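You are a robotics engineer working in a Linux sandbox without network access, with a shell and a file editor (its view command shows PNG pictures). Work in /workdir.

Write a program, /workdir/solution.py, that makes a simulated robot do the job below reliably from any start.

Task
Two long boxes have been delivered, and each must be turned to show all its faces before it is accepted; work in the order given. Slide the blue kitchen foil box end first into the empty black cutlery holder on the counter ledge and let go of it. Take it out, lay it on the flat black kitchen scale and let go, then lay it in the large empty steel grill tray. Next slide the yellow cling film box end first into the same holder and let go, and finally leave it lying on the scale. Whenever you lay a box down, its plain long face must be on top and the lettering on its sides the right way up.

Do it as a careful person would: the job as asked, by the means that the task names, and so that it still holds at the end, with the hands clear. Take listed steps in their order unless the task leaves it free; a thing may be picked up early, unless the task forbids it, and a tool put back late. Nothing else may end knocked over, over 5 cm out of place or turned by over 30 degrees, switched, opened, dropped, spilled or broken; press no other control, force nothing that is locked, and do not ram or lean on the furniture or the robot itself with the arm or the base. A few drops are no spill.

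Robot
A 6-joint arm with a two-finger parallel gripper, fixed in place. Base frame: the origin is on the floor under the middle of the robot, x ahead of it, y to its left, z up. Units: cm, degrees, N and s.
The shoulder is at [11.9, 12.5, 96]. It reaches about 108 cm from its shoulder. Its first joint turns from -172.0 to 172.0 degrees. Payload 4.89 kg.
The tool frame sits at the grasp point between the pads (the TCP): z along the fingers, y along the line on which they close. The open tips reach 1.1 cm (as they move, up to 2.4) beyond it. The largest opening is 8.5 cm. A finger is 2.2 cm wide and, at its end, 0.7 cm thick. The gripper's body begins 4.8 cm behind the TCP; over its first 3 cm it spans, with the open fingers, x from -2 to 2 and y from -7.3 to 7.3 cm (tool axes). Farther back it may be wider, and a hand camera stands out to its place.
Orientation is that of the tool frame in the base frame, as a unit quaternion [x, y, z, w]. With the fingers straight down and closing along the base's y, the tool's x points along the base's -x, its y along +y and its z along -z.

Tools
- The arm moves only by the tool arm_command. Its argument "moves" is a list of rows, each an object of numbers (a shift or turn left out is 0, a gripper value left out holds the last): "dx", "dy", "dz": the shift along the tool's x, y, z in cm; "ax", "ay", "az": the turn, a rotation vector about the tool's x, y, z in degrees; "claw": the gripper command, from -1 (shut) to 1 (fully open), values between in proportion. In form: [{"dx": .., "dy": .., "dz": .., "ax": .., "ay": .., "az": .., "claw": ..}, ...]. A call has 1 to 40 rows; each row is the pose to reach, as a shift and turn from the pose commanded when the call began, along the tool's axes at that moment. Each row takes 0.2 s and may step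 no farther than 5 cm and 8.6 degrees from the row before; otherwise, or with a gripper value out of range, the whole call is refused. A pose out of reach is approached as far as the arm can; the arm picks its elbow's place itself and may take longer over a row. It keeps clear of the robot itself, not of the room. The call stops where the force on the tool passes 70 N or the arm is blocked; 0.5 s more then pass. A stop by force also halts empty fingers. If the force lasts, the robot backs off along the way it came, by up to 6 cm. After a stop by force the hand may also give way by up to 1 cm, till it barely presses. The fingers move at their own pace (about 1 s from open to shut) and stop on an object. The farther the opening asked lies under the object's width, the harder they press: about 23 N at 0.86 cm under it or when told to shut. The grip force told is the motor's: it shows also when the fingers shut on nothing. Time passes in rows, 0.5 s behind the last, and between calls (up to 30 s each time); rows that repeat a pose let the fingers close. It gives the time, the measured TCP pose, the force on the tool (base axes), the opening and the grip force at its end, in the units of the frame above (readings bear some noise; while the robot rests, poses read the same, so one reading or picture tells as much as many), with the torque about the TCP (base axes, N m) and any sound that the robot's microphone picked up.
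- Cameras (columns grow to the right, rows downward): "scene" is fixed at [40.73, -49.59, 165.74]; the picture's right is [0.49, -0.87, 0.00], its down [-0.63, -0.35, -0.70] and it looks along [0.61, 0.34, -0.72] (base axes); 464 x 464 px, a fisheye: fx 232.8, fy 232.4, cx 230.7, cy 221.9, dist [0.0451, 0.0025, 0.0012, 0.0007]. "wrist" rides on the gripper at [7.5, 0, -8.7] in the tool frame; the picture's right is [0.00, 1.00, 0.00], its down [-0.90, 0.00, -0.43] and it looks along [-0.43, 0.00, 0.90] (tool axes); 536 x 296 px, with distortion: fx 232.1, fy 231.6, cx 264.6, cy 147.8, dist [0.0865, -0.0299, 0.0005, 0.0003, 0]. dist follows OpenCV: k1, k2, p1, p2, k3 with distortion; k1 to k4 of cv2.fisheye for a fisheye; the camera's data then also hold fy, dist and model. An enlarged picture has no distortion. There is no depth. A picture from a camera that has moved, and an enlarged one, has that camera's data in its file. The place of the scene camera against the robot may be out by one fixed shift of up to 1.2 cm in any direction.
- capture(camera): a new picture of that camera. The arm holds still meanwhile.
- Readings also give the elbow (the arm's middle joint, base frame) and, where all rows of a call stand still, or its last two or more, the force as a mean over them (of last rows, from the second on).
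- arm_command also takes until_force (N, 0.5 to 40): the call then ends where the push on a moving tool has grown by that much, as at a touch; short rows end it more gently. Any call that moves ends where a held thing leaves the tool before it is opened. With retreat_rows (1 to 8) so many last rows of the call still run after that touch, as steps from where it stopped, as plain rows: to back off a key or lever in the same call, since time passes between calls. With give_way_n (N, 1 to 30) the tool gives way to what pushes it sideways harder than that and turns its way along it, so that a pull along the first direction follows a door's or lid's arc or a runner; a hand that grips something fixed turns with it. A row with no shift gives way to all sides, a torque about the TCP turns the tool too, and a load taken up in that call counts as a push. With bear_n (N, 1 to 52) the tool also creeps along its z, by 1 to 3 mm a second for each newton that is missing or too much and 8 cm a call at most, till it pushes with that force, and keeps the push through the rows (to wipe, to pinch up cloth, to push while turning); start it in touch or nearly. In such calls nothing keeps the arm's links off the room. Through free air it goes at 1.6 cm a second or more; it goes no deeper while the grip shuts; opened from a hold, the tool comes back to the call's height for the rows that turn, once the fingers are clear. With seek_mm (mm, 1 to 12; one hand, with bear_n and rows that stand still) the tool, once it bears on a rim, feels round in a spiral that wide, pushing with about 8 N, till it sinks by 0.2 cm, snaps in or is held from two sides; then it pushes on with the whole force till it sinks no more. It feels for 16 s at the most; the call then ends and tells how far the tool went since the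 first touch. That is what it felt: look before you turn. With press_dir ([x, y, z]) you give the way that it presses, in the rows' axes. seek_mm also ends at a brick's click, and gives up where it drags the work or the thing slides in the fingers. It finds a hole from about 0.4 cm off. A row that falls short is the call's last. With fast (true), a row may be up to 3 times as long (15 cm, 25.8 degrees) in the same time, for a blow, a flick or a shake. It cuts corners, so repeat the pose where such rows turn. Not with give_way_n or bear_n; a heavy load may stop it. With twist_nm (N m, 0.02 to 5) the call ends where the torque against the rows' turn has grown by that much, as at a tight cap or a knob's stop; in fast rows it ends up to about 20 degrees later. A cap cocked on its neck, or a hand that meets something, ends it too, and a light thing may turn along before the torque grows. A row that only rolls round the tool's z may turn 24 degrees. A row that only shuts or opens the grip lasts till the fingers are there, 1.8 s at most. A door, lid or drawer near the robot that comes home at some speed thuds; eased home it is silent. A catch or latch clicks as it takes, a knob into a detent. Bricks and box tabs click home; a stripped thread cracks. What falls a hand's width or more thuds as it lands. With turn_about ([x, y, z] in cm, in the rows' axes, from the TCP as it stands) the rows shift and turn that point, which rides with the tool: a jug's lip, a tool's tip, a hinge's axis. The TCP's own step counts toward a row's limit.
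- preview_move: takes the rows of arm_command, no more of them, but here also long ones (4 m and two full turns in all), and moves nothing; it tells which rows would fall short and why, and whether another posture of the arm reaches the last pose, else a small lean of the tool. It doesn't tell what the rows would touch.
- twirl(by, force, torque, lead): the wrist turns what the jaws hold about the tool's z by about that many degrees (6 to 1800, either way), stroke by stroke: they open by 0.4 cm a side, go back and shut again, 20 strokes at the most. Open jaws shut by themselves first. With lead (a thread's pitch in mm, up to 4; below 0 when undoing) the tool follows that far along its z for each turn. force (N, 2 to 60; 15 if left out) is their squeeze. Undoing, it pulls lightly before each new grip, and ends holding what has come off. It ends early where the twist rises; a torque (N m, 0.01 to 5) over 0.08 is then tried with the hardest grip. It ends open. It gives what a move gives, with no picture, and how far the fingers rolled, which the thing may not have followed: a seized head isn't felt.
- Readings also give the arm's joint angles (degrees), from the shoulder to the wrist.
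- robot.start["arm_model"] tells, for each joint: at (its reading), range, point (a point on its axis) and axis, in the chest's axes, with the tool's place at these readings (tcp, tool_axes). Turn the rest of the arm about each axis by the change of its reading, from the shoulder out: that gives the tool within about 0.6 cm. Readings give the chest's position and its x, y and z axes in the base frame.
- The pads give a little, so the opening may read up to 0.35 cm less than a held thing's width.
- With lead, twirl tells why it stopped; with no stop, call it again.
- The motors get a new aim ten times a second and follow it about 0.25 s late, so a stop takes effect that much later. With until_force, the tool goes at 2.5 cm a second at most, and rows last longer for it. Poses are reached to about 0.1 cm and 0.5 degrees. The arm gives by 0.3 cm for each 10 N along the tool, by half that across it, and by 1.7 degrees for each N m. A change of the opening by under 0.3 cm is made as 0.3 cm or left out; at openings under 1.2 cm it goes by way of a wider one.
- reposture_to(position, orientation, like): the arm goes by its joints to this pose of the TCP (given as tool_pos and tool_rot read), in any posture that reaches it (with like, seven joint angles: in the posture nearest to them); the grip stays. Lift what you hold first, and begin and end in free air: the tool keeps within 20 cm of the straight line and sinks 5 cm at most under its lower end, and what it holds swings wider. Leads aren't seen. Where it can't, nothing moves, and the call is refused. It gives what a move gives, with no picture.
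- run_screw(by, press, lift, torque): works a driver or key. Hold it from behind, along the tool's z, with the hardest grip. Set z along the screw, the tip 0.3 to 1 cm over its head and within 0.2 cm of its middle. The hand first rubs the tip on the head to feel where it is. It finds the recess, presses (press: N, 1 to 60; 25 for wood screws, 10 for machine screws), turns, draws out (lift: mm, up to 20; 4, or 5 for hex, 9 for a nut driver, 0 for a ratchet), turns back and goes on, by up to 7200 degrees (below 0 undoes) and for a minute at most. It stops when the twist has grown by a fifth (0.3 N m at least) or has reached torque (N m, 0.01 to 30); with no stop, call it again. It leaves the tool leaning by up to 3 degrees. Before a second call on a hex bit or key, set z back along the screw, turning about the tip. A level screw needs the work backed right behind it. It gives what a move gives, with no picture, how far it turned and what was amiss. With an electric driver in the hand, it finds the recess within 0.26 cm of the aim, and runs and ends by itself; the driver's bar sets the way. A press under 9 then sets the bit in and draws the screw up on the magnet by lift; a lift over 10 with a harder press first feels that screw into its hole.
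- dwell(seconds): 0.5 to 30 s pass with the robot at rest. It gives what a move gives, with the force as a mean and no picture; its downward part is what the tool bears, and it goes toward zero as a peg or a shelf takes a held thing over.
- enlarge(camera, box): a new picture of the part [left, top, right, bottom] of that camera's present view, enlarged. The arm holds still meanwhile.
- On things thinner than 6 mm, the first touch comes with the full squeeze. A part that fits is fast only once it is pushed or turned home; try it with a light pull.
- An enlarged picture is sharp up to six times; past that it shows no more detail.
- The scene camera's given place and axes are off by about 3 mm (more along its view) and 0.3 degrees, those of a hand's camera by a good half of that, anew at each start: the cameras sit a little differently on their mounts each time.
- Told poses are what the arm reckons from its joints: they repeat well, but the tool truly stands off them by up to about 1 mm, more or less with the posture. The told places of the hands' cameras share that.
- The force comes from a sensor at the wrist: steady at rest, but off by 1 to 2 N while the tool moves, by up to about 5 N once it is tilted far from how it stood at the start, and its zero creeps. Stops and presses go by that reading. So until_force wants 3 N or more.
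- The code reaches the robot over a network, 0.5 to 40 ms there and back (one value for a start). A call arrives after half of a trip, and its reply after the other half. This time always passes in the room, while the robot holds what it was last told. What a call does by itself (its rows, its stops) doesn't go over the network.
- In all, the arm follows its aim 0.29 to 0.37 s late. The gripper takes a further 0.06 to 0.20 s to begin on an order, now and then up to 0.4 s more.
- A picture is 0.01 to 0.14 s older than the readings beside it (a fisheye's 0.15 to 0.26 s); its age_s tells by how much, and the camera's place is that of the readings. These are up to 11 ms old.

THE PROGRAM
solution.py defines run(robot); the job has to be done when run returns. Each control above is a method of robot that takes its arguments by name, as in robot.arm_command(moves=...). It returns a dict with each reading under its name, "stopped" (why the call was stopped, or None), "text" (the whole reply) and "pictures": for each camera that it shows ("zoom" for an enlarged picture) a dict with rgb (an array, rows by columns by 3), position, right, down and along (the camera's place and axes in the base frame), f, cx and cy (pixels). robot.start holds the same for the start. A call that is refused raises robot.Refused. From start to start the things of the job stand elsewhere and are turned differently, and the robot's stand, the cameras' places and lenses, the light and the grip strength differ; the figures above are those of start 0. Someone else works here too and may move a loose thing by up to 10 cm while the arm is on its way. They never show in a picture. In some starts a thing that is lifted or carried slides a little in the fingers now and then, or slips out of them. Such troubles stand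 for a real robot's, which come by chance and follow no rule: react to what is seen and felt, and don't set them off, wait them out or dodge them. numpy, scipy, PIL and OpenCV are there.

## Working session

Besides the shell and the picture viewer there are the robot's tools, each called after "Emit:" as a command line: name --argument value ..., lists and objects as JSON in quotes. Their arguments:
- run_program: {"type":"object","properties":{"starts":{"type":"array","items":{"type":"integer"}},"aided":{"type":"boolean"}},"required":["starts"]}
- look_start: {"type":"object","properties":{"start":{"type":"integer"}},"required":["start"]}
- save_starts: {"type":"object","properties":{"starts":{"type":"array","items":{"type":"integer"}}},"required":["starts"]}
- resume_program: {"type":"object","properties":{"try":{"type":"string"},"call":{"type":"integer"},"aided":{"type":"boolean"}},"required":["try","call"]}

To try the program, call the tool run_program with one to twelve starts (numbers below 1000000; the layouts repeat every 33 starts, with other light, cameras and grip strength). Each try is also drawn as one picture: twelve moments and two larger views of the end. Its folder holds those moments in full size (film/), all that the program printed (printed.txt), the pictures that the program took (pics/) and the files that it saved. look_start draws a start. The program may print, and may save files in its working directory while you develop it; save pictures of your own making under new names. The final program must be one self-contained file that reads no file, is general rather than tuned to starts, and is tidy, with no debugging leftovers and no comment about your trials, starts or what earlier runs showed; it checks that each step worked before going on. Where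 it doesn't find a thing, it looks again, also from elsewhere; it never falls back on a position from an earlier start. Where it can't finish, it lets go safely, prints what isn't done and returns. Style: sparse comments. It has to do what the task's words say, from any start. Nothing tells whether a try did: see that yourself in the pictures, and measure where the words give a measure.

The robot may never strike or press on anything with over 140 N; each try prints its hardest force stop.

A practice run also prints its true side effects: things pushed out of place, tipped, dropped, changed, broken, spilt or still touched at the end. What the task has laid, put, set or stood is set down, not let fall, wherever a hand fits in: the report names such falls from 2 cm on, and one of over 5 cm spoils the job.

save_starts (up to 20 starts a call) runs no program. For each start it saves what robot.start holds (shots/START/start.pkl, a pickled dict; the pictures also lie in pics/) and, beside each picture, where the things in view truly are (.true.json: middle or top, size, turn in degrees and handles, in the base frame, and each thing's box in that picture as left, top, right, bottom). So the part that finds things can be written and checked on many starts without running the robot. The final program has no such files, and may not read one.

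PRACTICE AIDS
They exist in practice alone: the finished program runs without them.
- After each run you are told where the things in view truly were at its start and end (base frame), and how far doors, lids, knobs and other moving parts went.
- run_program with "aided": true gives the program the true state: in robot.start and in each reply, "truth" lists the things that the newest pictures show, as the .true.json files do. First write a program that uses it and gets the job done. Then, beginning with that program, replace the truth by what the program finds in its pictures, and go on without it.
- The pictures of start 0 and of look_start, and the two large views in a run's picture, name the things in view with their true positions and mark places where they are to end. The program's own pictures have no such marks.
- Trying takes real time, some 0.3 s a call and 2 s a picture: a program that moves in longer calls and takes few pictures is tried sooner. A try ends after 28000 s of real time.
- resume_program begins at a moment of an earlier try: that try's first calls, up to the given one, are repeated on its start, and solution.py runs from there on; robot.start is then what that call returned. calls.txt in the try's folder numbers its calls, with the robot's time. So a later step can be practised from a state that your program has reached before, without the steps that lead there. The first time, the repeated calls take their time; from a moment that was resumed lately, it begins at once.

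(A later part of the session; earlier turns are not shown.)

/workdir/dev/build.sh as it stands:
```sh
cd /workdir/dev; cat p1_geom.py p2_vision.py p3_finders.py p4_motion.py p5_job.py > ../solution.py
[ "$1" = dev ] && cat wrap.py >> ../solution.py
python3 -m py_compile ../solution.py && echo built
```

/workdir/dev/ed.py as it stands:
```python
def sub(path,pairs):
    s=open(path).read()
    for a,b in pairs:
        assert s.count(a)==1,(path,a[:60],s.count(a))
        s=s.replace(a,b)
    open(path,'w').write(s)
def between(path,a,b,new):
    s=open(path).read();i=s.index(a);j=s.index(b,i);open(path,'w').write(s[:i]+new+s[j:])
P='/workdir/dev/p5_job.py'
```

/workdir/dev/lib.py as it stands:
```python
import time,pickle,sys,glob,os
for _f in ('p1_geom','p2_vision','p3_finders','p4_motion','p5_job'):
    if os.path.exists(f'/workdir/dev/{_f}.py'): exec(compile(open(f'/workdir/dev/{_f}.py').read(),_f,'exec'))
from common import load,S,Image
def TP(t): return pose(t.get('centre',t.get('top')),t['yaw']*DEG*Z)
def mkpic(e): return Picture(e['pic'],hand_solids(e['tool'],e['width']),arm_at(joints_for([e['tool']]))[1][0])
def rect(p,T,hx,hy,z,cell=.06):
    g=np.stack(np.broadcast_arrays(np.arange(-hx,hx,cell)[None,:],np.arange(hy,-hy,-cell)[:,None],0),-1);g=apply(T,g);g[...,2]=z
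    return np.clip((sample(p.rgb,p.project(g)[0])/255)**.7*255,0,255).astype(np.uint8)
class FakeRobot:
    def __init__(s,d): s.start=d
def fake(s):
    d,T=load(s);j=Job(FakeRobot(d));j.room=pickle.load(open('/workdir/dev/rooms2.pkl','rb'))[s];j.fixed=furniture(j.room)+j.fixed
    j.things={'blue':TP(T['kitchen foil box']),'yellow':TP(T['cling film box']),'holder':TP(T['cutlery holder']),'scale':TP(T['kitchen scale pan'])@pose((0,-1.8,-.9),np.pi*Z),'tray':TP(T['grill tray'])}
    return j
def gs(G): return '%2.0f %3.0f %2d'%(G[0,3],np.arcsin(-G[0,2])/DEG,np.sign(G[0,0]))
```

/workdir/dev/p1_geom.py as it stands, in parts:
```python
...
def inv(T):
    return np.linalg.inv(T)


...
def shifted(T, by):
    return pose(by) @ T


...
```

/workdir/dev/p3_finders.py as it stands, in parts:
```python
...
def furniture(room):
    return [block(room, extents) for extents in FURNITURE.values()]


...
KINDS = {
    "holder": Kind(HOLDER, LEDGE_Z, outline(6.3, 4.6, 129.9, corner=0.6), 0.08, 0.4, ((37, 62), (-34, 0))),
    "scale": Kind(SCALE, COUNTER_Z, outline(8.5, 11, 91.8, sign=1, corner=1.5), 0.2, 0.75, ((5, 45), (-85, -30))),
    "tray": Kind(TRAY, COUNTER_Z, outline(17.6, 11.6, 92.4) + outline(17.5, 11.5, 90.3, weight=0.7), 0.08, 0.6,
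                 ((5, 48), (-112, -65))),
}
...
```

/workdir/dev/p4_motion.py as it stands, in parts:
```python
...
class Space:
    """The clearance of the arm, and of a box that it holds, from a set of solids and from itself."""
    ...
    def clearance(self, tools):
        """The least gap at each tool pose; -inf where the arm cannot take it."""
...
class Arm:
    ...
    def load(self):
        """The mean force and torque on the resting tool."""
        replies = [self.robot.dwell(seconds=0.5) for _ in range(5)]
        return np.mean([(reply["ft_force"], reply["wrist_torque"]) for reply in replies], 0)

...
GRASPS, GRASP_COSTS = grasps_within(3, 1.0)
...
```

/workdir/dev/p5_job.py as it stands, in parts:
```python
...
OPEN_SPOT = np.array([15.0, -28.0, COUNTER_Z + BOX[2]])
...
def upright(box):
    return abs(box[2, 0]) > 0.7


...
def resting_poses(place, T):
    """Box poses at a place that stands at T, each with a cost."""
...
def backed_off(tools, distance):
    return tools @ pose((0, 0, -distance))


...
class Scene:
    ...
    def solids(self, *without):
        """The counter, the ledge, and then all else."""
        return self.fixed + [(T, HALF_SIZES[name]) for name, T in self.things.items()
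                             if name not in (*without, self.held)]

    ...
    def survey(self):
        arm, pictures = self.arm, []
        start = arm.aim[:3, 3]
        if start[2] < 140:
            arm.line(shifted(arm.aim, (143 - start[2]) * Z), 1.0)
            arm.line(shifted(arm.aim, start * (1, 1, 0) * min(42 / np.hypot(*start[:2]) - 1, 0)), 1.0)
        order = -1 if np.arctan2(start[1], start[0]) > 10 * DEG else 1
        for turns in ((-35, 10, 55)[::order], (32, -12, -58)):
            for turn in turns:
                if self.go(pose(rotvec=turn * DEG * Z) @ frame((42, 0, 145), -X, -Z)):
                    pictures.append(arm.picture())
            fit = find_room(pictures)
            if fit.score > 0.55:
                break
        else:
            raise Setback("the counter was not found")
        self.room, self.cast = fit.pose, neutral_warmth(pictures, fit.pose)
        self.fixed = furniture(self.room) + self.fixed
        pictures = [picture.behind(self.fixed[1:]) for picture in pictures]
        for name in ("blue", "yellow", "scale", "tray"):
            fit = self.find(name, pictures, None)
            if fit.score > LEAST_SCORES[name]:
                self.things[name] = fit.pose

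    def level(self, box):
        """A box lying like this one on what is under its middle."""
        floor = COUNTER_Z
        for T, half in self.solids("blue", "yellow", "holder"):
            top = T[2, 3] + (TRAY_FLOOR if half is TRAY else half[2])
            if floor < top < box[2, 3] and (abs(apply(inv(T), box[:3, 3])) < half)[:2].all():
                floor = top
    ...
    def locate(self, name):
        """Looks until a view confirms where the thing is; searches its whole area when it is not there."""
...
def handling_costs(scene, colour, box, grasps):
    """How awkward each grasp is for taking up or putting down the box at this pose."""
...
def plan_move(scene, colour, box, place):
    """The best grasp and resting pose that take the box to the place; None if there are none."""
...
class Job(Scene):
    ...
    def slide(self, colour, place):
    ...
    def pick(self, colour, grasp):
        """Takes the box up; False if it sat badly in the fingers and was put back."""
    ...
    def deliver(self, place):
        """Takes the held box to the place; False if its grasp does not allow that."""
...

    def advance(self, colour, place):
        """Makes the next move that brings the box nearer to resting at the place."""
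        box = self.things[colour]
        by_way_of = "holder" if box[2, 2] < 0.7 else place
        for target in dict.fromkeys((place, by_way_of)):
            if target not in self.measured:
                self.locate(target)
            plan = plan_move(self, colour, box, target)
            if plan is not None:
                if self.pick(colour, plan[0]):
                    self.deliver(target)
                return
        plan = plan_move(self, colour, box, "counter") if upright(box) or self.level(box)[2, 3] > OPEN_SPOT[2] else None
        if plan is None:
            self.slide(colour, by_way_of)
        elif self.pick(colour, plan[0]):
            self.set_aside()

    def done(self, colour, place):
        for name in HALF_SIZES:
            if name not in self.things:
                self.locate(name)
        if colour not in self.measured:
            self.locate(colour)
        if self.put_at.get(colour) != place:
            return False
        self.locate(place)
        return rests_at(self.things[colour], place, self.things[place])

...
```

Emit:
run_program --starts '[71,119,99,100,102,108,113,116,120,121,123,124]' --aided true

```text
start 71: the program ran to its end; ended at 431 s after 209 calls; force stops 0; side effects: none; picture: runs/017_start71/film.png
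truly, at the start (base frame, cm): kitchen foil box middle [40.4, 7.3, 93.0], turned 92.0 degrees; cutlery holder middle [76.2, 22.2, 122.5], turned -170.0 degrees; kitchen scale pan top [49.7, -28.2, 91.8], turned -178.0 degrees; grill tray middle [56.2, -58.8, 91.2], turned -93.0 degrees; cling film box middle [60.8, -0.5, 93.0], turned -34.0 degrees
truly, at the end (base frame, cm): kitchen foil box middle [56.0, -58.9, 93.4], turned 114.0 degrees; cutlery holder middle [76.2, 22.2, 122.5], turned -170.0 degrees; grill tray middle [56.2, -58.8, 91.2], turned -93.0 degrees; cling film box middle [49.7, -28.2, 94.8], turned -178.0 degrees; dinner plate middle [86.3, -30.6, 120.4], turned -58.0 degrees; dinner plate middle [86.2, -30.5, 119.5], turned -82.0 degrees; dinner plate middle [86.3, -30.4, 118.6], turned -139.0 degrees; dinner plate middle [86.3, -30.4, 117.6], turned -132.0 degrees; dinner plate middle [86.3, -30.5, 116.7], turned 64.0 degrees; dinner plate middle [86.3, -30.5, 115.8], turned -29.0 degrees; kitchen scale middle [49.6, -26.4, 90.9], turned -178.0 degrees
truly, parts that move: top wrapping bench drawer slides from 0 (shut) to 352 (open) mm: 0 at the start, 0 to 0 on the way, 0 at the end; kitchen scale tare button slides from 0 (shut) to 2 (open) mm: -0 at the start, -0 to -0 on the way, -0 at the end; order bar 21 key slides from 0 (shut) to 3 (open) mm: -0 at the start, -0 to -0 on the way, -0 at the end; order bar 22 key slides from 0 (shut) to 3 (open) mm: -0 at the start, -0 to -0 on the way, -0 at the end; order bar 23 key slides from 0 (shut) to 3 (open) mm: -0 at the start, -0 to -0 on the way, -0 at the end

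start 119: the program ran to its end; ended at 600 s after 292 calls; force stops 0; side effects: none; picture: runs/017_start119/film.png
truly, at the start (base frame, cm): kitchen foil box middle [48.3, 16.4, 93.0], turned -42.0 degrees; cutlery holder middle [76.8, 26.9, 122.5], turned 154.0 degrees; kitchen scale pan top [58.8, -20.8, 91.8], turned -175.0 degrees; grill tray middle [74.4, -63.9, 91.2], turned -19.0 degrees; cling film box middle [72.5, 16.5, 93.0], turned 110.0 degrees
truly, at the end (base frame, cm): kitchen foil box middle [75.1, -64.1, 93.4], turned -173.0 degrees; cutlery holder middle [76.8, 26.9, 122.5], turned 154.0 degrees; grill tray middle [74.4, -63.9, 91.2], turned -19.0 degrees; cling film box middle [58.8, -20.9, 94.8], turned 5.0 degrees
truly, parts that move: top wrapping bench drawer slides from 0 (shut) to 352 (open) mm: 0 at the start, 0 to 0 on the way, 0 at the end; kitchen scale tare button slides from 0 (shut) to 2 (open) mm: -0 at the start, -0 to -0 on the way, -0 at the end
blue box to the holder: the box could not be lifted
blue box to the holder: the blue box has moved
yellow box to the holder: the arm was stopped on its way

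start 99: the program ran to its end; ended at 524 s after 264 calls; force stops 0; side effects: none; picture: runs/017_start99/film.png
truly, at the start (base frame, cm): kitchen foil box middle [27.8, 41.5, 93.0], turned 134.0 degrees; cutlery holder middle [46.9, 67.0, 122.5], turned 60.0 degrees; kitchen scale pan top [58.4, 21.1, 91.8], turned -136.0 degrees; grill tray middle [81.4, -6.1, 91.2], turned 145.0 degrees; cling film box middle [37.2, 63.0, 93.0], turned 12.0 degrees
truly, at the end (base frame, cm): kitchen foil box middle [81.5, -6.4, 93.4], turned 172.0 degrees; cutlery holder middle [46.9, 67.0, 122.5], turned 60.0 degrees; kitchen scale pan top [58.4, 21.1, 91.8], turned -136.0 degrees; grill tray middle [81.4, -6.1, 91.2], turned 145.0 degrees; cling film box middle [59.6, 21.2, 94.8], turned -137.0 degrees; dinner plate middle [86.5, 36.5, 120.4], turned -16.0 degrees; dinner plate middle [86.3, 36.5, 119.5], turned -41.0 degrees; dinner plate middle [86.3, 36.6, 118.6], turned -98.0 degrees; dinner plate middle [86.4, 36.6, 117.6], turned -90.0 degrees; dinner plate middle [86.4, 36.5, 116.7], turned 106.0 degrees; dinner plate middle [86.4, 36.5, 115.8], turned 13.0 degrees
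truly, parts that move: top wrapping bench drawer slides from 0 (shut) to 352 (open) mm: 0 at the start, 0 to 0 on the way, 0 at the end; kitchen scale tare button slides from 0 (shut) to 2 (open) mm: -0 at the start, -0 to -0 on the way, -0 at the end; order bar 21 key slides from 0 (shut) to 3 (open) mm: -0 at the start, -0 to -0 on the way, -0 at the end
blue box to the holder: the box could not be lifted

start 100: the program ran to its end; ended at 449 s after 220 calls; force stops 0; side effects: none; picture: runs/017_start100/film.png
truly, at the start (base frame, cm): kitchen foil box middle [45.3, 15.3, 93.0], turned -85.0 degrees; cutlery holder middle [75.3, 21.1, 122.5], turned 46.0 degrees; kitchen scale pan top [50.0, -19.4, 91.8], turned -175.0 degrees; grill tray middle [55.8, -65.8, 91.2], turned -100.0 degrees; cling film box middle [63.8, 14.8, 93.0], turned 108.0 degrees
truly, at the end (base frame, cm): kitchen foil box middle [55.6, -65.6, 93.4], turned 106.0 degrees; cutlery holder middle [75.3, 21.1, 122.5], turned 46.0 degrees; grill tray middle [55.8, -65.8, 91.2], turned -100.0 degrees; cling film box middle [49.2, -19.5, 94.8], turned 5.0 degrees; order bar 21 key middle [24.7, -86.8, 93.8], slid to -0.0 (shut 0.0, open 0.3)
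truly, parts that move: top wrapping bench drawer slides from 0 (shut) to 352 (open) mm: 0 at the start, 0 to 0 on the way, 0 at the end; kitchen scale tare button slides from 0 (shut) to 2 (open) mm: -0 at the start, -0 to -0 on the way, -0 at the end; right pizza warmer door slides from 0 (shut) to 350 (open) mm: 0 at the start, 0 to 0 on the way, 0 at the end; order bar 21 key slides from 0 (shut) to 3 (open) mm: -0 at the start, -0 to -0 on the way, -0 at the end; order bar 22 key slides from 0 (shut) to 3 (open) mm: -0 at the start, -0 to -0 on the way, -0 at the end; order bar 23 key slides from 0 (shut) to 3 (open) mm: -0 at the start, -0 to -0 on the way, -0 at the end

start 102: the program ran to its end; ended at 491 s after 238 calls; force stops 0; side effects: none; picture: runs/017_start102/film.png
truly, at the start (base frame, cm): kitchen foil box middle [31.9, 12.3, 93.0], turned 94.0 degrees; cutlery holder middle [80.7, 18.6, 122.5], turned 96.0 degrees; kitchen scale pan top [42.4, -22.7, 91.8], turned -174.0 degrees; grill tray middle [64.8, -60.5, 91.2], turned -129.0 degrees; cling film box middle [56.7, 15.2, 93.0], turned -154.0 degrees
truly, at the end (base frame, cm): kitchen foil box middle [64.8, -60.5, 93.4], turned -157.0 degrees; cutlery holder middle [80.7, 18.6, 122.5], turned 96.0 degrees; kitchen scale pan top [42.4, -22.7, 91.8], turned -174.0 degrees; grill tray middle [64.8, -60.5, 91.2], turned -129.0 degrees; cling film box middle [42.4, -22.5, 94.8], turned 6.0 degrees; dinner plate middle [82.6, -27.0, 119.5], turned -79.0 degrees; dinner plate middle [82.7, -27.1, 120.4], turned -54.0 degrees; dinner plate middle [82.6, -26.9, 118.6], turned -136.0 degrees; dinner plate middle [82.7, -27.0, 117.6], turned -128.0 degrees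; dinner plate middle [82.6, -27.0, 116.7], turned 68.0 degrees; dinner plate middle [82.6, -27.0, 115.8], turned -25.0 degrees; kitchen scale middle [42.3, -20.9, 90.9], turned -174.0 degrees; dinner plate middle [80.2, -2.6, 118.6], turned -131.0 degrees; dinner plate middle [80.2, -2.6, 120.4], turned 134.0 degrees; dinner plate middle [80.2, -2.6, 119.5], turned -101.0 degrees; dinner plate middle [80.2, -2.6, 117.7], turned -132.0 degrees
truly, parts that move: top wrapping bench drawer slides from 0 (shut) to 352 (open) mm: 0 at the start, 0 to 0 on the way, 0 at the end; kitchen scale tare button slides from 0 (shut) to 2 (open) mm: -0 at the start, -0 to -0 on the way, -0 at the end
yellow box to the holder: the arm was stopped on its way

start 108: the program ran to its end; ended at 489 s after 222 calls; force stops 0; side effects: none; picture: runs/017_start108/film.png
truly, at the start (base frame, cm): kitchen foil box middle [49.8, 15.1, 93.0], turned 88.0 degrees; cutlery holder middle [79.9, 20.3, 122.5], turned -96.0 degrees; kitchen scale pan top [55.1, -23.1, 91.8], turned 178.0 degrees; grill tray middle [49.8, -72.2, 91.2], turned -177.0 degrees; cling film box middle [68.9, 19.0, 93.0], turned 120.0 degrees
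truly, at the end (base frame, cm): kitchen foil box middle [50.2, -71.9, 93.4], turned -25.0 degrees; cutlery holder middle [79.9, 20.3, 122.5], turned -96.0 degrees; grill tray middle [49.8, -72.2, 91.2], turned -177.0 degrees; order bar 21 key middle [18.4, -80.2, 93.8], slid to -0.0 (shut 0.0, open 0.3)
truly, parts that move: top wrapping bench drawer slides from 0 (shut) to 352 (open) mm: 0 at the start, 0 to 0 on the way, 0 at the end; kitchen scale tare button slides from 0 (shut) to 2 (open) mm: -0 at the start, -0 to -0 on the way, -0 at the end; order bar 21 key slides from 0 (shut) to 3 (open) mm: -0 at the start, -0 to -0 on the way, -0 at the end; order bar 22 key slides from 0 (shut) to 3 (open) mm: -0 at the start, -0 to -0 on the way, -0 at the end; order bar 23 key slides from 0 (shut) to 3 (open) mm: -0 at the start, -0 to -0 on the way, -0 at the end

start 113: the program ran to its end; ended at 558 s after 267 calls; force stops 0; side effects: none; picture: runs/017_start113/film.png
truly, at the start (base frame, cm): kitchen foil box middle [48.3, -10.2, 93.0], turned -106.0 degrees; cutlery holder middle [76.7, -25.0, 122.5], turned 121.0 degrees; kitchen scale pan top [35.7, -47.3, 91.8], turned 138.0 degrees; grill tray middle [10.6, -79.9, 91.2], turned -98.0 degrees; cling film box middle [66.8, -21.5, 93.0], turned 63.0 degrees
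truly, at the end (base frame, cm): kitchen foil box middle [10.7, -79.6, 93.4], turned -71.0 degrees; cutlery holder middle [76.7, -25.0, 122.5], turned 121.0 degrees; grill tray middle [10.6, -79.9, 91.2], turned -98.0 degrees; cling film box middle [36.0, -47.4, 94.8], turned 137.0 degrees; dinner plate middle [50.6, -71.9, 120.4], turned -102.0 degrees; dinner plate middle [50.6, -71.8, 119.5], turned -126.0 degrees; dinner plate middle [50.7, -71.8, 118.6], turned 177.0 degrees; dinner plate middle [50.7, -71.8, 117.6], turned -175.0 degrees; dinner plate middle [50.7, -71.8, 116.7], turned 20.0 degrees; dinner plate middle [50.6, -71.8, 115.8], turned -73.0 degrees; kitchen scale middle [36.9, -46.0, 90.9], turned 138.0 degrees
truly, parts that move: kitchen scale tare button slides from 0 (shut) to 2 (open) mm: -0 at the start, -0 to -0 on the way, -0 at the end; top wrapping bench drawer slides from 0 (shut) to 352 (open) mm: 0 at the start, 0 to 0 on the way, 0 at the end

start 116: the program ran to its end; ended at 1037 s after 457 calls; force stops 0; side effects: foil box doesn't lie flat; picture: runs/017_start116/film.png
truly, at the start (base frame, cm): kitchen foil box middle [36.4, 6.4, 93.0], turned 89.0 degrees; cutlery holder middle [83.5, 10.3, 122.5], turned 89.0 degrees; kitchen scale pan top [44.0, -29.5, 91.8], turned 179.0 degrees; grill tray middle [60.9, -67.7, 91.2], turned -108.0 degrees; cling film box middle [56.4, 18.8, 93.0], turned 42.0 degrees
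truly, at the end (base frame, cm): kitchen foil box middle [83.4, 10.2, 132.4], turned 178.0 degrees; cutlery holder middle [83.5, 10.3, 122.5], turned 89.0 degrees; kitchen scale pan top [44.0, -29.5, 91.8], turned 179.0 degrees; grill tray middle [60.9, -67.7, 91.2], turned -108.0 degrees; cling film box middle [56.4, 18.8, 93.0], turned 42.0 degrees; wrapped straw middle [79.0, 34.7, 126.3], turned 89.0 degrees; wrapped straw middle [80.3, 34.3, 126.7], turned 89.0 degrees; napkin dispenser middle [88.1, 24.5, 120.7], turned 89.0 degrees; wrapped straw middle [81.6, 34.1, 127.1], turned 89.0 degrees; dinner plate middle [80.7, -10.7, 120.4], turned 128.0 degrees; dinner plate middle [80.7, -10.7, 119.5], turned -107.0 degrees; wrapped straw middle [82.9, 34.6, 126.3], turned 89.0 degrees; dinner plate middle [80.7, -10.7, 118.6], turned -138.0 degrees; wrapped straw middle [84.2, 34.3, 126.7], turned 89.0 degrees; dinner plate middle [80.7, -10.7, 117.7], turned -139.0 degrees; wrapped straw middle [85.6, 34.0, 127.1], turned 89.0 degrees
truly, parts that move: kitchen scale tare button slides from 0 (shut) to 2 (open) mm: -0 at the start, -0 to -0 on the way, -0 at the end; top wrapping bench drawer slides from 0 (shut) to 352 (open) mm: 0 at the start, 0 to 0 on the way, 0 at the end
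Giving up: too many setbacks. Not done: blue box to the scale, blue box to the tray, yellow box to the holder, yellow box to the scale

start 120: the program ran to its end; ended at 534 s after 249 calls; force stops 0; side effects: none; picture: runs/017_start120/film.png
truly, at the start (base frame, cm): kitchen foil box middle [40.3, 8.0, 93.0], turned 91.0 degrees; cutlery holder middle [77.9, 4.8, 122.5], turned 70.0 degrees; kitchen scale pan top [45.3, -30.8, 91.8], turned 174.0 degrees; grill tray middle [38.4, -64.6, 91.2], turned -77.0 degrees; cling film box middle [64.7, -0.5, 93.0], turned -80.0 degrees
truly, at the end (base frame, cm): kitchen foil box middle [38.4, -64.6, 93.4], turned 76.0 degrees; cutlery holder middle [77.9, 4.8, 122.5], turned 70.0 degrees; kitchen scale pan top [45.3, -30.8, 91.8], turned 174.0 degrees; grill tray middle [38.4, -64.6, 91.2], turned -77.0 degrees; cling film box middle [45.1, -31.0, 94.8], turned 174.0 degrees
truly, parts that move: top wrapping bench drawer slides from 0 (shut) to 352 (open) mm: 0 at the start, 0 to 0 on the way, 0 at the end; kitchen scale tare button slides from 0 (shut) to 2 (open) mm: -0 at the start, -0 to -0 on the way, -0 at the end; right pizza warmer door slides from 0 (shut) to 350 (open) mm: 0 at the start, 0 to 0 on the way, 0 at the end; order bar 21 key slides from 0 (shut) to 3 (open) mm: -0 at the start, -0 to -0 on the way, -0 at the end; order bar 22 key slides from 0 (shut) to 3 (open) mm: -0 at the start, -0 to -0 on the way, -0 at the end; order bar 23 key slides from 0 (shut) to 3 (open) mm: -0 at the start, -0 to -0 on the way, -0 at the end; order bar 24 key slides from 0 (shut) to 3 (open) mm: -0 at the start, -0 to -0 on the way, -0 at the end; order bar undo key slides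 from 0 (shut) to 3 (open) mm: -0 at the start, -0 to -0 on the way, -0 at the end

start 121: the program ran to its end; ended at 487 s after 236 calls; force stops 0; side effects: none; picture: runs/017_start121/film.png
truly, at the start (base frame, cm): kitchen foil box middle [42.5, 15.8, 93.0], turned -79.0 degrees; cutlery holder middle [77.3, 17.7, 122.5], turned 85.0 degrees; kitchen scale pan top [45.7, -28.1, 91.8], turned 179.0 degrees; grill tray middle [48.1, -66.8, 91.2], turned 19.0 degrees; cling film box middle [63.2, 5.2, 93.0], turned -124.0 degrees
truly, at the end (base frame, cm): kitchen foil box middle [48.1, -66.4, 93.4], turned -134.0 degrees; cutlery holder middle [77.3, 17.7, 122.5], turned 85.0 degrees; kitchen scale pan top [45.7, -28.1, 91.8], turned 179.0 degrees; grill tray middle [48.1, -66.8, 91.2], turned 19.0 degrees; cling film box middle [45.6, -28.1, 94.8], turned 178.0 degrees; kitchen scale middle [45.8, -26.3, 90.9], turned 179.0 degrees
truly, parts that move: kitchen scale tare button slides from 0 (shut) to 2 (open) mm: -0 at the start, -0 to -0 on the way, -0 at the end; top wrapping bench drawer slides from 0 (shut) to 352 (open) mm: 0 at the start, 0 to 0 on the way, 0 at the end; right pizza warmer door slides from 0 (shut) to 350 (open) mm: 0 at the start, 0 to 0 on the way, 0 at the end; order bar 21 key slides from 0 (shut) to 3 (open) mm: -0 at the start, -0 to -0 on the way, -0 at the end; order bar 22 key slides from 0 (shut) to 3 (open) mm: -0 at the start, -0 to -0 on the way, -0 at the end; order bar 23 key slides from 0 (shut) to 3 (open) mm: -0 at the start, -0 to -0 on the way, -0 at the end

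start 123: the program ran to its end; ended at 468 s after 225 calls; force stops 0; side effects: none; picture: runs/017_start123/film.png
truly, at the start (base frame, cm): kitchen foil box middle [41.7, 7.1, 93.0], turned 88.0 degrees; cutlery holder middle [82.8, 12.2, 122.5], turned 170.0 degrees; kitchen scale pan top [48.2, -29.0, 91.8], turned 178.0 degrees; grill tray middle [52.9, -61.3, 91.2], turned -149.0 degrees; cling film box middle [63.4, 8.3, 93.0], turned 178.0 degrees
truly, at the end (base frame, cm): kitchen foil box middle [52.3, -60.9, 93.4], turned -175.0 degrees; cutlery holder middle [82.8, 12.2, 122.5], turned 170.0 degrees; kitchen scale pan top [48.2, -29.0, 91.8], turned 178.0 degrees; grill tray middle [52.9, -61.3, 91.2], turned -149.0 degrees; cling film box middle [47.5, -29.1, 94.8], turned 178.0 degrees; dinner plate middle [90.2, -39.1, 120.4], turned -62.0 degrees; dinner plate middle [90.1, -39.0, 119.5], turned -87.0 degrees; dinner plate middle [90.2, -38.9, 118.6], turned -144.0 degrees; dinner plate middle [90.2, -39.0, 117.6], turned -136.0 degrees; dinner plate middle [90.2, -39.0, 116.7], turned 60.0 degrees; dinner plate middle [90.1, -39.0, 115.8], turned -33.0 degrees
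truly, parts that move: top wrapping bench drawer slides from 0 (shut) to 352 (open) mm: 0 at the start, 0 to 0 on the way, 0 at the end; kitchen scale tare button slides from 0 (shut) to 2 (open) mm: -0 at the start, -0 to -0 on the way, -0 at the end; order bar 21 key slides from 0 (shut) to 3 (open) mm: -0 at the start, -0 to -0 on the way, -0 at the end; order bar 22 key slides from 0 (shut) to 3 (open) mm: -0 at the start, -0 to -0 on the way, -0 at the end; order bar 23 key slides from 0 (shut) to 3 (open) mm: -0 at the start, -0 to -0 on the way, -0 at the end

start 124: the program ran to its end; ended at 450 s after 220 calls; force stops 0; side effects: none; picture: runs/017_start124/film.png
truly, at the start (base frame, cm): kitchen foil box middle [38.8, 1.1, 93.0], turned -131.0 degrees; cutlery holder middle [82.3, 2.6, 122.5], turned 85.0 degrees; kitchen scale pan top [49.9, -32.0, 91.8], turned 175.0 degrees; grill tray middle [45.1, -67.5, 91.2], turned 144.0 degrees; cling film box middle [63.1, 5.2, 93.0], turned 105.0 degrees
truly, at the end (base frame, cm): kitchen foil box middle [44.7, -67.1, 93.4], turned 116.0 degrees; cutlery holder middle [82.3, 2.6, 122.5], turned 85.0 degrees; grill tray middle [45.1, -67.5, 91.2], turned 144.0 degrees; cling film box middle [49.6, -32.1, 94.8], turned -6.0 degrees; kitchen scale middle [50.0, -30.2, 90.9], turned 175.0 degrees; dinner plate middle [75.8, -42.6, 115.8], turned -36.0 degrees; dinner plate middle [75.8, -42.5, 116.7], turned 57.0 degrees; dinner plate middle [75.8, -42.5, 117.6], turned -139.0 degrees; dinner plate middle [75.8, -42.5, 118.6], turned -147.0 degrees; dinner plate middle [75.7, -42.5, 119.5], turned -89.0 degrees; dinner plate middle [75.8, -42.7, 120.4], turned -65.0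 degrees; dinner plate middle [78.0, -18.1, 115.8], turned -58.0 degrees; dinner plate middle [78.0, -18.0, 116.7], turned 79.0 degrees; dinner plate middle [77.9, -18.1, 117.7], turned -143.0 degrees; dinner plate middle [78.0, -18.2, 118.6], turned -142.0 degrees; dinner plate middle [78.0, -18.1, 119.5], turned -111.0 degrees
truly, parts that move: top wrapping bench drawer slides from 0 (shut) to 352 (open) mm: 0 at the start, 0 to 0 on the way, 0 at the end; kitchen scale tare button slides from 0 (shut) to 2 (open) mm: -0 at the start, -0 to -0 on the way, -0 at the end; order bar 21 key slides from 0 (shut) to 3 (open) mm: -0 at the start, -0 to -0 on the way, -0 at the end
```

```bash
cd /workdir; sed -n 5,62p runs/017_start116/trace.txt | cut -c1-140; grep -c "put None" runs/017*/trace.txt; grep "located holder\|put \|picked" runs/017_start116/trace.txt | cut -c1-70 | sed 's/t=.*//' | sort | uniq -c
```

```text
room [-27.6 -31.5] 0 cast 0.03
   find holder [8] s0.77 v1.00 err -0.09 0.27 0.00 yaw 1.0 tilt 0/0.0
   find holder [8, 10] s0.84 v1.00 err -0.10 0.16 0.00 yaw 0.0 tilt 0/0.0
  located holder err -0.10 0.16 0.00 yaw 0.0 tilt 0/0.0
   find blue [12] s0.83 v1.00 err -0.06 0.07 0.00 yaw 0.3 tilt 0/0.0
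   find blue [12, 14] s0.85 v1.97 err -0.12 0.10 0.00 yaw 0.3 tilt 0/0.0
  faces [ 1. -1. -1. -1.] up 1.0
  located blue err -0.12 0.10 0.00 yaw 0.3 tilt 0/0.0
   find blue [16] s0.79 v0.69 err 0.13 -0.01 0.00 yaw 0.2 tilt 0/0.0
  recheck err -0.12 -0.01 0.00 yaw 0.2 tilt 0/0.0
   find blue [18] s0.76 v0.42 err 0.95 0.01 0.00 yaw 0.2 tilt 0/0.0
  recheck err -0.12 0.00 0.00 yaw 0.3 tilt 0/0.0
  grip 5.30 5.75 23.1
  in hand [29] off -1.0 depth 2.30 pitch -10.3 side 1 err -0.20 -0.01 0.02 yaw 0.2 tilt 0/-0.1
  balance [-0.38 -0.22 -6.06] com [ 1.05 -0.97] err -0.20 -0.01 0.02 yaw 0.2 tilt 0/-0.1
 picked blue off -1.0 depth 2.30 pitch -10.0 side 1 t=213
  in hand [36] off -1.0 depth 2.30 pitch -10.3 side 1 err -0.10 -0.06 -0.02 yaw 0.2 tilt 49/-41.4
   find holder [36] s0.76 v0.81 err -0.30 0.06 0.00 yaw 0.0 tilt 0/0.0
  located holder err -0.10 0.16 0.00 yaw 0.0 tilt 0/0.0
  in hand [38] off -1.0 depth 2.30 pitch -10.3 side 1 err -0.09 -0.06 0.03 yaw -4.7 tilt 90/-89.5
     [42] [82.65, 10.16, 133.51] [-0.7, -2.5, -2.7] 5.75 23.0 stopped in row 17: the force on the tool changed by as much as was ask []
  lower True 0.11
 put holder yaw -90
   find blue [47] s0.84 v0.58 err 0.00 0.12 0.22 yaw -30.0 tilt 90/-90.0
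   find blue [47, 49] s0.73 v1.18 err 0.00 0.11 0.07 yaw -30.0 tilt 90/-90.0
  faces [0. 0. 0. 0.] up 0.0
  located blue err 0.00 0.11 0.07 yaw -30.0 tilt 90/-90.0
   find holder [51] s0.73 v0.80 err -0.09 0.47 0.00 yaw 1.0 tilt 0/0.0
  located holder err -0.10 0.16 0.00 yaw 0.0 tilt 0/0.0
DONE blue holder [51]
   find scale [53] s0.58 v0.90 err -0.13 0.03 0.00 yaw 0.5 tilt None/0.0
   find scale [53, 55] s0.60 v1.00 err -0.13 -0.27 0.00 yaw 0.5 tilt None/0.0
  located scale err -0.13 -0.27 0.00 yaw 0.5 tilt None/0.0
   find blue [57] s0.79 v0.54 err 0.00 0.10 -0.32 yaw -30.0 tilt 90/-90.0
  recheck err 0.00 0.11 0.07 yaw -30.0 tilt 90/-90.0
   find blue [59] s0.71 v0.31 err 0.00 0.10 -0.29 yaw -30.0 tilt 90/-90.0
  recheck err 0.00 0.11 0.07 yaw -30.0 tilt 90/-90.0
  grip 5.30 5.8 22.6
  in hand [69] off -1.0 depth 2.30 pitch -5.1 side 1 err -0.03 0.09 0.05 yaw 3.4 tilt 90/-89.9
 picked blue off -1.0 depth 2.30 pitch -5.0 side 1 t=500
  in hand [71] off -1.0 depth 2.30 pitch -5.1 side 1 err -0.02 0.12 0.06 yaw -0.5 tilt 45/-37.0
   find holder [71] s0.76 v0.80 err -0.20 0.06 0.00 yaw 0.0 tilt 0/0.0
  located holder err -0.10 0.16 0.00 yaw 0.0 tilt 0/0.0
  in hand [73] off -1.0 depth 2.30 pitch -5.1 side 1 err -0.05 0.11 0.14 yaw 0.0 tilt 90/-89.6
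     [77] [82.63, 10.32, 133.42] [-1.0, -2.8, -2.2] 5.8 22.0 stopped in row 17: the force on the tool changed by as much as was ask []
  lower True 0.02
 put holder yaw -90
   find blue [82] s0.85 v0.58 err 0.00 0.07 0.21 yaw 1.0 tilt 90/-90.0
   find blue [82, 84] s0.75 v1.18 err 0.00 0.10 0.16 yaw 1.0 tilt 90/-90.0
  faces [0. 0. 0. 0.] up 0.0
  located blue err 0.00 0.10 0.16 yaw 1.0 tilt 90/-90.0
   find blue [86] s0.79 v0.54 err 0.00 0.07 -0.23 yaw 1.0 tilt 90/-90.0
  recheck err 0.00 0.10 0.16 yaw 1.0 tilt 90/-90.0
   find blue [88] s0.72 v0.31 err 0.00 0.02 -0.10 yaw 1.0 tilt 90/-90.0
  recheck err 0.00 0.10 0.16 yaw 1.0 tilt 90/-90.0
  grip 5.30 5.8 22.2
  in hand [98] off -1.0 depth 2.24 pitch -5.1 side 1 err 0.05 0.03 0.10 yaw -33.9 tilt 90/-89.8
 picked blue off -1.0 depth 2.30 pitch -5.0 side 1 t=749
runs/017_start100/trace.txt:0
runs/017_start102/trace.txt:0
runs/017_start108/trace.txt:0
runs/017_start113/trace.txt:0
runs/017_start116/trace.txt:0
runs/017_start119/trace.txt:0
runs/017_start120/trace.txt:1
runs/017_start121/trace.txt:0
runs/017_start123/trace.txt:0
runs/017_start124/trace.txt:0
runs/017_start71/trace.txt:0
runs/017_start99/trace.txt:0
     17   located holder err -0.10 0.16 0.00 yaw 0.0 tilt 0/0.0
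      1  picked blue off -1.0 depth 2.30 pitch -10.0 side 1 
     14  picked blue off -1.0 depth 2.30 pitch -5.0 side 1 
     15  put holder yaw -90
```

```bash
cd /workdir/dev; cat >> ev.py <<'E'
def state(run,n):
    D=pickle.load(open(f'/workdir/runs/{run}/log.pkl','rb'));e={e['n']:e for e in D['log']}[n]
    j=Job(FakeRobot(dict(tool_pos=e['tool'][:3,3],tool_rot=Rotation.from_matrix(e['tool'][:3,:3]).as_quat())));j.room=D['room'];j.fixed=furniture(j.room)+j.fixed;j.things=dict(e['things']);j.held=e['held'];j.grasp=e['grasp'];j.cast=D['cast'];j.measured=set(j.things)
    return j,e
E
cat > c2.py <<'E'
from ev import *
j,e=state('017_start116',57);box=j.things['blue'];print(box.round(2));print((inv(j.room)@j.things['holder']).round(1)[:2])
sp=Space(j.solids('blue','tray'))
for g,c in [(box,0)]+resting_poses('holder',j.things['holder']):
    t=g@GRASPS;cl=sp.clearance([t,backed_off(t,6.5),shifted(t,18.5*Z),shifted(t,9*Z)])
    i=cl.min(0).argmax()
    print(g[:3,0].round(),g[:3,2].round(1),np.isfinite(handling_costs(j,'blue',g,GRASPS)).sum(),gs(GRASPS[i]),cl[:,i].round(1),plan_move(j,'blue',g,'scale') is not None)
E
python3 c2.py; grep -B8 -A3 "put None" ../runs/017_start120/trace.txt | cut -c1-140
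```

```text
[[ 0.000e+00 -2.000e-02 -1.000e+00  8.323e+01]
 [ 0.000e+00 -1.000e+00  2.000e-02  1.009e+01]
 [-1.000e+00  0.000e+00  0.000e+00  1.324e+02]
 [ 0.000e+00  0.000e+00  0.000e+00  1.000e+00]]
[[  0.   -1.    0.   55.6]
 [  1.    0.    0.  -20.6]]
[ 0.  0. -1.] [-1.  0.  0.] 29 -3 -10  1 [3.9 5.1 7.2 7.2] False
[0. 0. 1.] [-0. -1.  0.] 0 -3 -45  1 [-inf -inf -inf -inf] False
[ 0.  0. -1.] [0. 1. 0.] 0 -3 -45  1 [-inf -inf -inf -inf] False
[-0.  0.  1.] [ 1. -0.  0.] 0 -3 -45  1 [-inf -inf -inf -inf] False
[-0.  0. -1.] [-1.  0.  0.] 29 -3 -10  1 [3.9 5.1 7.2 7.2] False
[-0. -0.  1.] [0. 1. 0.] 0 -3 -45  1 [-inf -inf -inf -inf] False
[-0. -0. -1.] [-0. -1.  0.] 0 -3 -45  1 [-inf -inf -inf -inf] False
[ 0. -0.  1.] [-1.  0.  0.] 29  3  10 -1 [3.9 5.1 7.2 7.2] False
[ 0. -0. -1.] [ 1. -0.  0.] 0 -3 -45  1 [-inf -inf -inf -inf] False
   find blue [18] s0.75 v0.42 err 5.83 -0.11 0.00 yaw -0.1 tilt 0/0.0
  recheck err -0.22 -0.11 0.00 yaw -0.2 tilt 0/0.0
  grip 5.30 5.81 25.8
  in hand [29] off 1.1 depth -1.55 pitch 6.2 side -1 err -0.22 -0.15 0.04 yaw -0.4 tilt 0/1.3
  balance [ 0.12  0.16 -5.68] com [-0.48  0.2 ] err -0.22 -0.15 0.04 yaw -0.4 tilt 0/1.3
     [37] [40.27, 8.82, 97.58] [-0.4, -0.1, -1.8] 5.81 25.2 stopped in row 17: the force on the tool changed by as much as was ask []
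  lower True 0.03
  in hand [38] off 1.1 depth -1.55 pitch 6.2 side -1 err -0.25 -0.18 0.03 yaw -0.2 tilt 0/0.2
 put None yaw -83
 picked blue off 1.0 depth 2.30 pitch 5.0 side -1 t=262
   find blue [43] s0.77 v0.93 err -0.12 -0.15 0.00 yaw -0.1 tilt 0/0.0
   find blue [43, 45] s0.82 v1.75 err -0.17 -0.14 0.00 yaw -0.0 tilt 0/0.0
```

```bash
cd /workdir/dev; head -4 ../runs/017_start116/trace.txt; for d in ../runs/01[35-7]*; do head -4 $d/trace.txt | awk -v d=${d: -11} '{e=$9*$9+$10*$10; if (e>2 || $13*$13>16) print d,$0}'; done | cut -c1-110;  for d in ../runs/01[35-7]*; do head -4 $d/trace.txt | grep tray | awk '{printf "%s ", $6}'; done
```

```text
   find blue [2, 4, 6] s0.71 v1.74 err 0.06 0.00 0.00 yaw 0.2 tilt 0/0.0
   find yellow [2, 4, 6] s0.67 v2.48 err -0.17 0.08 0.00 yaw -0.4 tilt 0/0.0
   find scale [2, 4, 6] s0.63 v1.00 err -0.28 0.03 0.00 yaw 0.0 tilt None/0.0
   find tray [2, 4, 6] s0.42 v1.00 err 33.10 14.28 0.05 yaw 17.5 tilt 0/0.0
015_start39    find yellow [2, 4, 6] s0.57 v0.98 err -17.64 -0.37 0.00 yaw -2.0 tilt 0/0.0
015_start50    find yellow [2, 4, 6] s0.55 v1.42 err 15.80 0.05 0.00 yaw 0.9 tilt 0/0.0
016_start71    find tray [2, 4, 6] s0.45 v0.93 err -5.83 6.42 0.05 yaw -90.0 tilt 0/0.0
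17_start100    find tray [2, 4, 6] s0.40 v1.00 err -1.14 26.18 0.05 yaw -75.0 tilt 0/0.0
17_start116    find tray [2, 4, 6] s0.42 v1.00 err 33.10 14.28 0.05 yaw 17.5 tilt 0/0.0
017_start71    find tray [2, 4, 6] s0.46 v0.94 err -5.83 6.42 0.05 yaw -90.0 tilt 0/0.0
s0.60 s0.58 s0.58 s0.50 s0.53 s0.49 s0.64 s0.62 s0.49 s0.57 s0.58 s0.59 s0.60 s0.49 s0.57 s0.52 s0.53 s0.69 s0.50 s0.62 s0.49 s0.56 s0.59 s0.59 s0.45 s0.56 s0.55 s0.47 s0.61 s0.48 s0.48 s0.56 s0.64 s0.52 s0.42 s0.59 s0.40 s0.50 s0.52 s0.64 s0.42 s0.57 s0.62 s0.55 s0.58 s0.59 s0.46 s0.51 
```

```bash
cd /workdir/dev; python3 - <<'E'
from ed import *
sub(P,[("""                self.things[name] = fit.pose

    def level""","""                self.things[name] = fit.pose
        # What is needed only later is checked from close up now too, since it is in the way from the first move on.
        for name in ("tray", "scale", "yellow"):
            with contextlib.suppress(Setback):
                self.locate(name)
        self.measured.clear()

    def level""")])
between(P,"    def advance(self","    def done(self",'''    def advance(self, colour, place):
        """Makes the next move that brings the box nearer to resting at the place."""
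        box = self.things[colour]
        off_counter = upright(box) or self.level(box)[2, 3] > OPEN_SPOT[2]
        by_way_of = place if box[2, 2] > 0.7 else "holder"
        for target in dict.fromkeys((place, "counter" if off_counter else place, by_way_of)):
            if target in KINDS and target not in self.measured:
                self.locate(target)
            plan = plan_move(self, colour, box, target)
            if plan is not None:
                if self.pick(colour, plan[0]):
                    self.deliver(target)
                return
        self.slide(colour, by_way_of)

''')
E
for s in 119 102; do grep -v "find\|recheck\|balance\|  grip\|lower\|located [hst]" ../runs/017_start$s/trace.txt | cut -c1-130 | grep -A14 "left the tool" | head -42; echo; done
```

```text
     [32] [49.02, 15.59, 100.74] [-0.6, 0.7, 0.1] 5.01 0.3 stopped in row 9: the held thing left the tool; the commanded pose is  
  !! pick the box could not be lifted
  faces [ 1. -1. -1. -1.] up 1.0
  located blue err -0.25 0.12 0.00 yaw -0.2 tilt 0/0.0
  !! pick the blue box has moved
  faces [0. 0. 0. 0.] up 1.0
  located blue err -0.30 0.03 0.00 yaw 0.4 tilt 0/0.0
  in hand [68] off -0.9 depth 2.29 pitch -9.9 side 1 err -0.26 0.05 0.04 yaw 0.1 tilt 1/0.4
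 picked blue off -1.0 depth 2.30 pitch -10.0 side 1 t=427
  in hand [75] off -0.9 depth 1.72 pitch -10.2 side 1 err -0.62 -0.01 -0.06 yaw 0.6 tilt 51/-41.0
  in hand [77] off -1.0 depth 1.64 pitch -12.2 side 1 err -0.63 0.13 -0.19 yaw -2.5 tilt 92/-88.2
     [81] [75.73, 27.29, 134.4] [0.3, 1.1, -4.6] 5.68 15.3 stopped in row 12: the force on the tool changed by as much as was ask 
     [82] [75.68, 27.3, 134.4] [0.7, 0.8, -4.8] 5.68 15.6 stopped in row 4: the force on the tool changed by as much as was aske [
 put holder yaw 0
  faces [0. 0. 0. 0.] up 0.0
--
     [208] [56.96, 11.38, 119.57] [0.2, 0.1, 0.0] 5.01 0.0 stopped in row 10: the held thing left the tool; the commanded pose is 
  !! locate the arm was stopped on its way
  faces [ 1. -1. -1. -1.] up 1.0
  located yellow err -0.14 -0.05 0.00 yaw -0.4 tilt 0/0.0
  in hand [231] off -1.0 depth 2.22 pitch -10.0 side 1 err -0.16 -0.09 -0.01 yaw -0.3 tilt 0/-0.1
 picked yellow off -1.0 depth 2.30 pitch -10.0 side 1 t=1648
  in hand [238] off -1.0 depth 1.95 pitch -7.7 side 1 err -0.33 -0.02 -0.06 yaw 1.3 tilt 49/-38.5
  in hand [240] off -1.0 depth 1.95 pitch -7.7 side 1 err -0.29 -0.02 -0.07 yaw 71.7 tilt 93/-89.6
     [244] [75.87, 27.07, 133.82] [0.5, 0.1, -4.6] 5.84 20.2 stopped in row 14: the force on the tool changed by as much as was as
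 put holder yaw 0
  faces [0. 0. 0. 0.] up 0.0
  located yellow err 0.00 -0.10 -0.66 yaw 26.0 tilt 90/-90.0
DONE yellow holder [253]
  in hand [267] off -1.0 depth 2.14 pitch -15.0 side -1 err -0.01 0.05 -0.44 yaw 84.2 tilt 90/-89.8
 picked yellow off -1.0 depth 2.18 pitch -15.0 side -1 t=1908

     [158] [49.62, 13.39, 112.42] [0.1, -1.6, 0.0] 5.28 0.1 stopped in row 18: the held thing left the tool; the commanded pose is
  !! locate the arm was stopped on its way
  faces [ 1. -1. -1. -1.] up 1.0
  located yellow err 0.15 -0.05 0.00 yaw 0.1 tilt 0/0.0
  in hand [179] off -1.0 depth 1.75 pitch -17.3 side 1 err 0.12 -0.00 -0.19 yaw 0.7 tilt 0/2.2
 picked yellow off -1.0 depth 2.02 pitch -20.0 side 1 t=1331
  in hand [186] off -1.0 depth 1.75 pitch -17.3 side 1 err 0.11 -0.05 -0.07 yaw -1.2 tilt 54/-46.8
  in hand [188] off -1.0 depth 1.75 pitch -17.3 side 1 err 0.12 -0.07 -0.11 yaw 71.3 tilt 92/-89.7
     [192] [79.34, 18.57, 133.41] [-0.1, -2.7, -3.9] 5.68 19.9 stopped in row 18: the force on the tool changed by as much as was 
 put holder yaw -90
  faces [0. 0. 0. 0.] up 0.0
  located yellow err 0.00 -0.14 0.13 yaw -6.0 tilt 90/-90.0
DONE yellow holder [201]
  in hand [215] off -1.0 depth 1.59 pitch -7.1 side 1 err -0.05 -0.10 -0.46 yaw -80.1 tilt 90/-87.3
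 picked yellow off -1.0 depth 2.30 pitch -10.0 side 1 t=1599
```

```bash
cd /workdir; bash dev/build.sh dev; python3 -c "import solution"
```

```text
built
```

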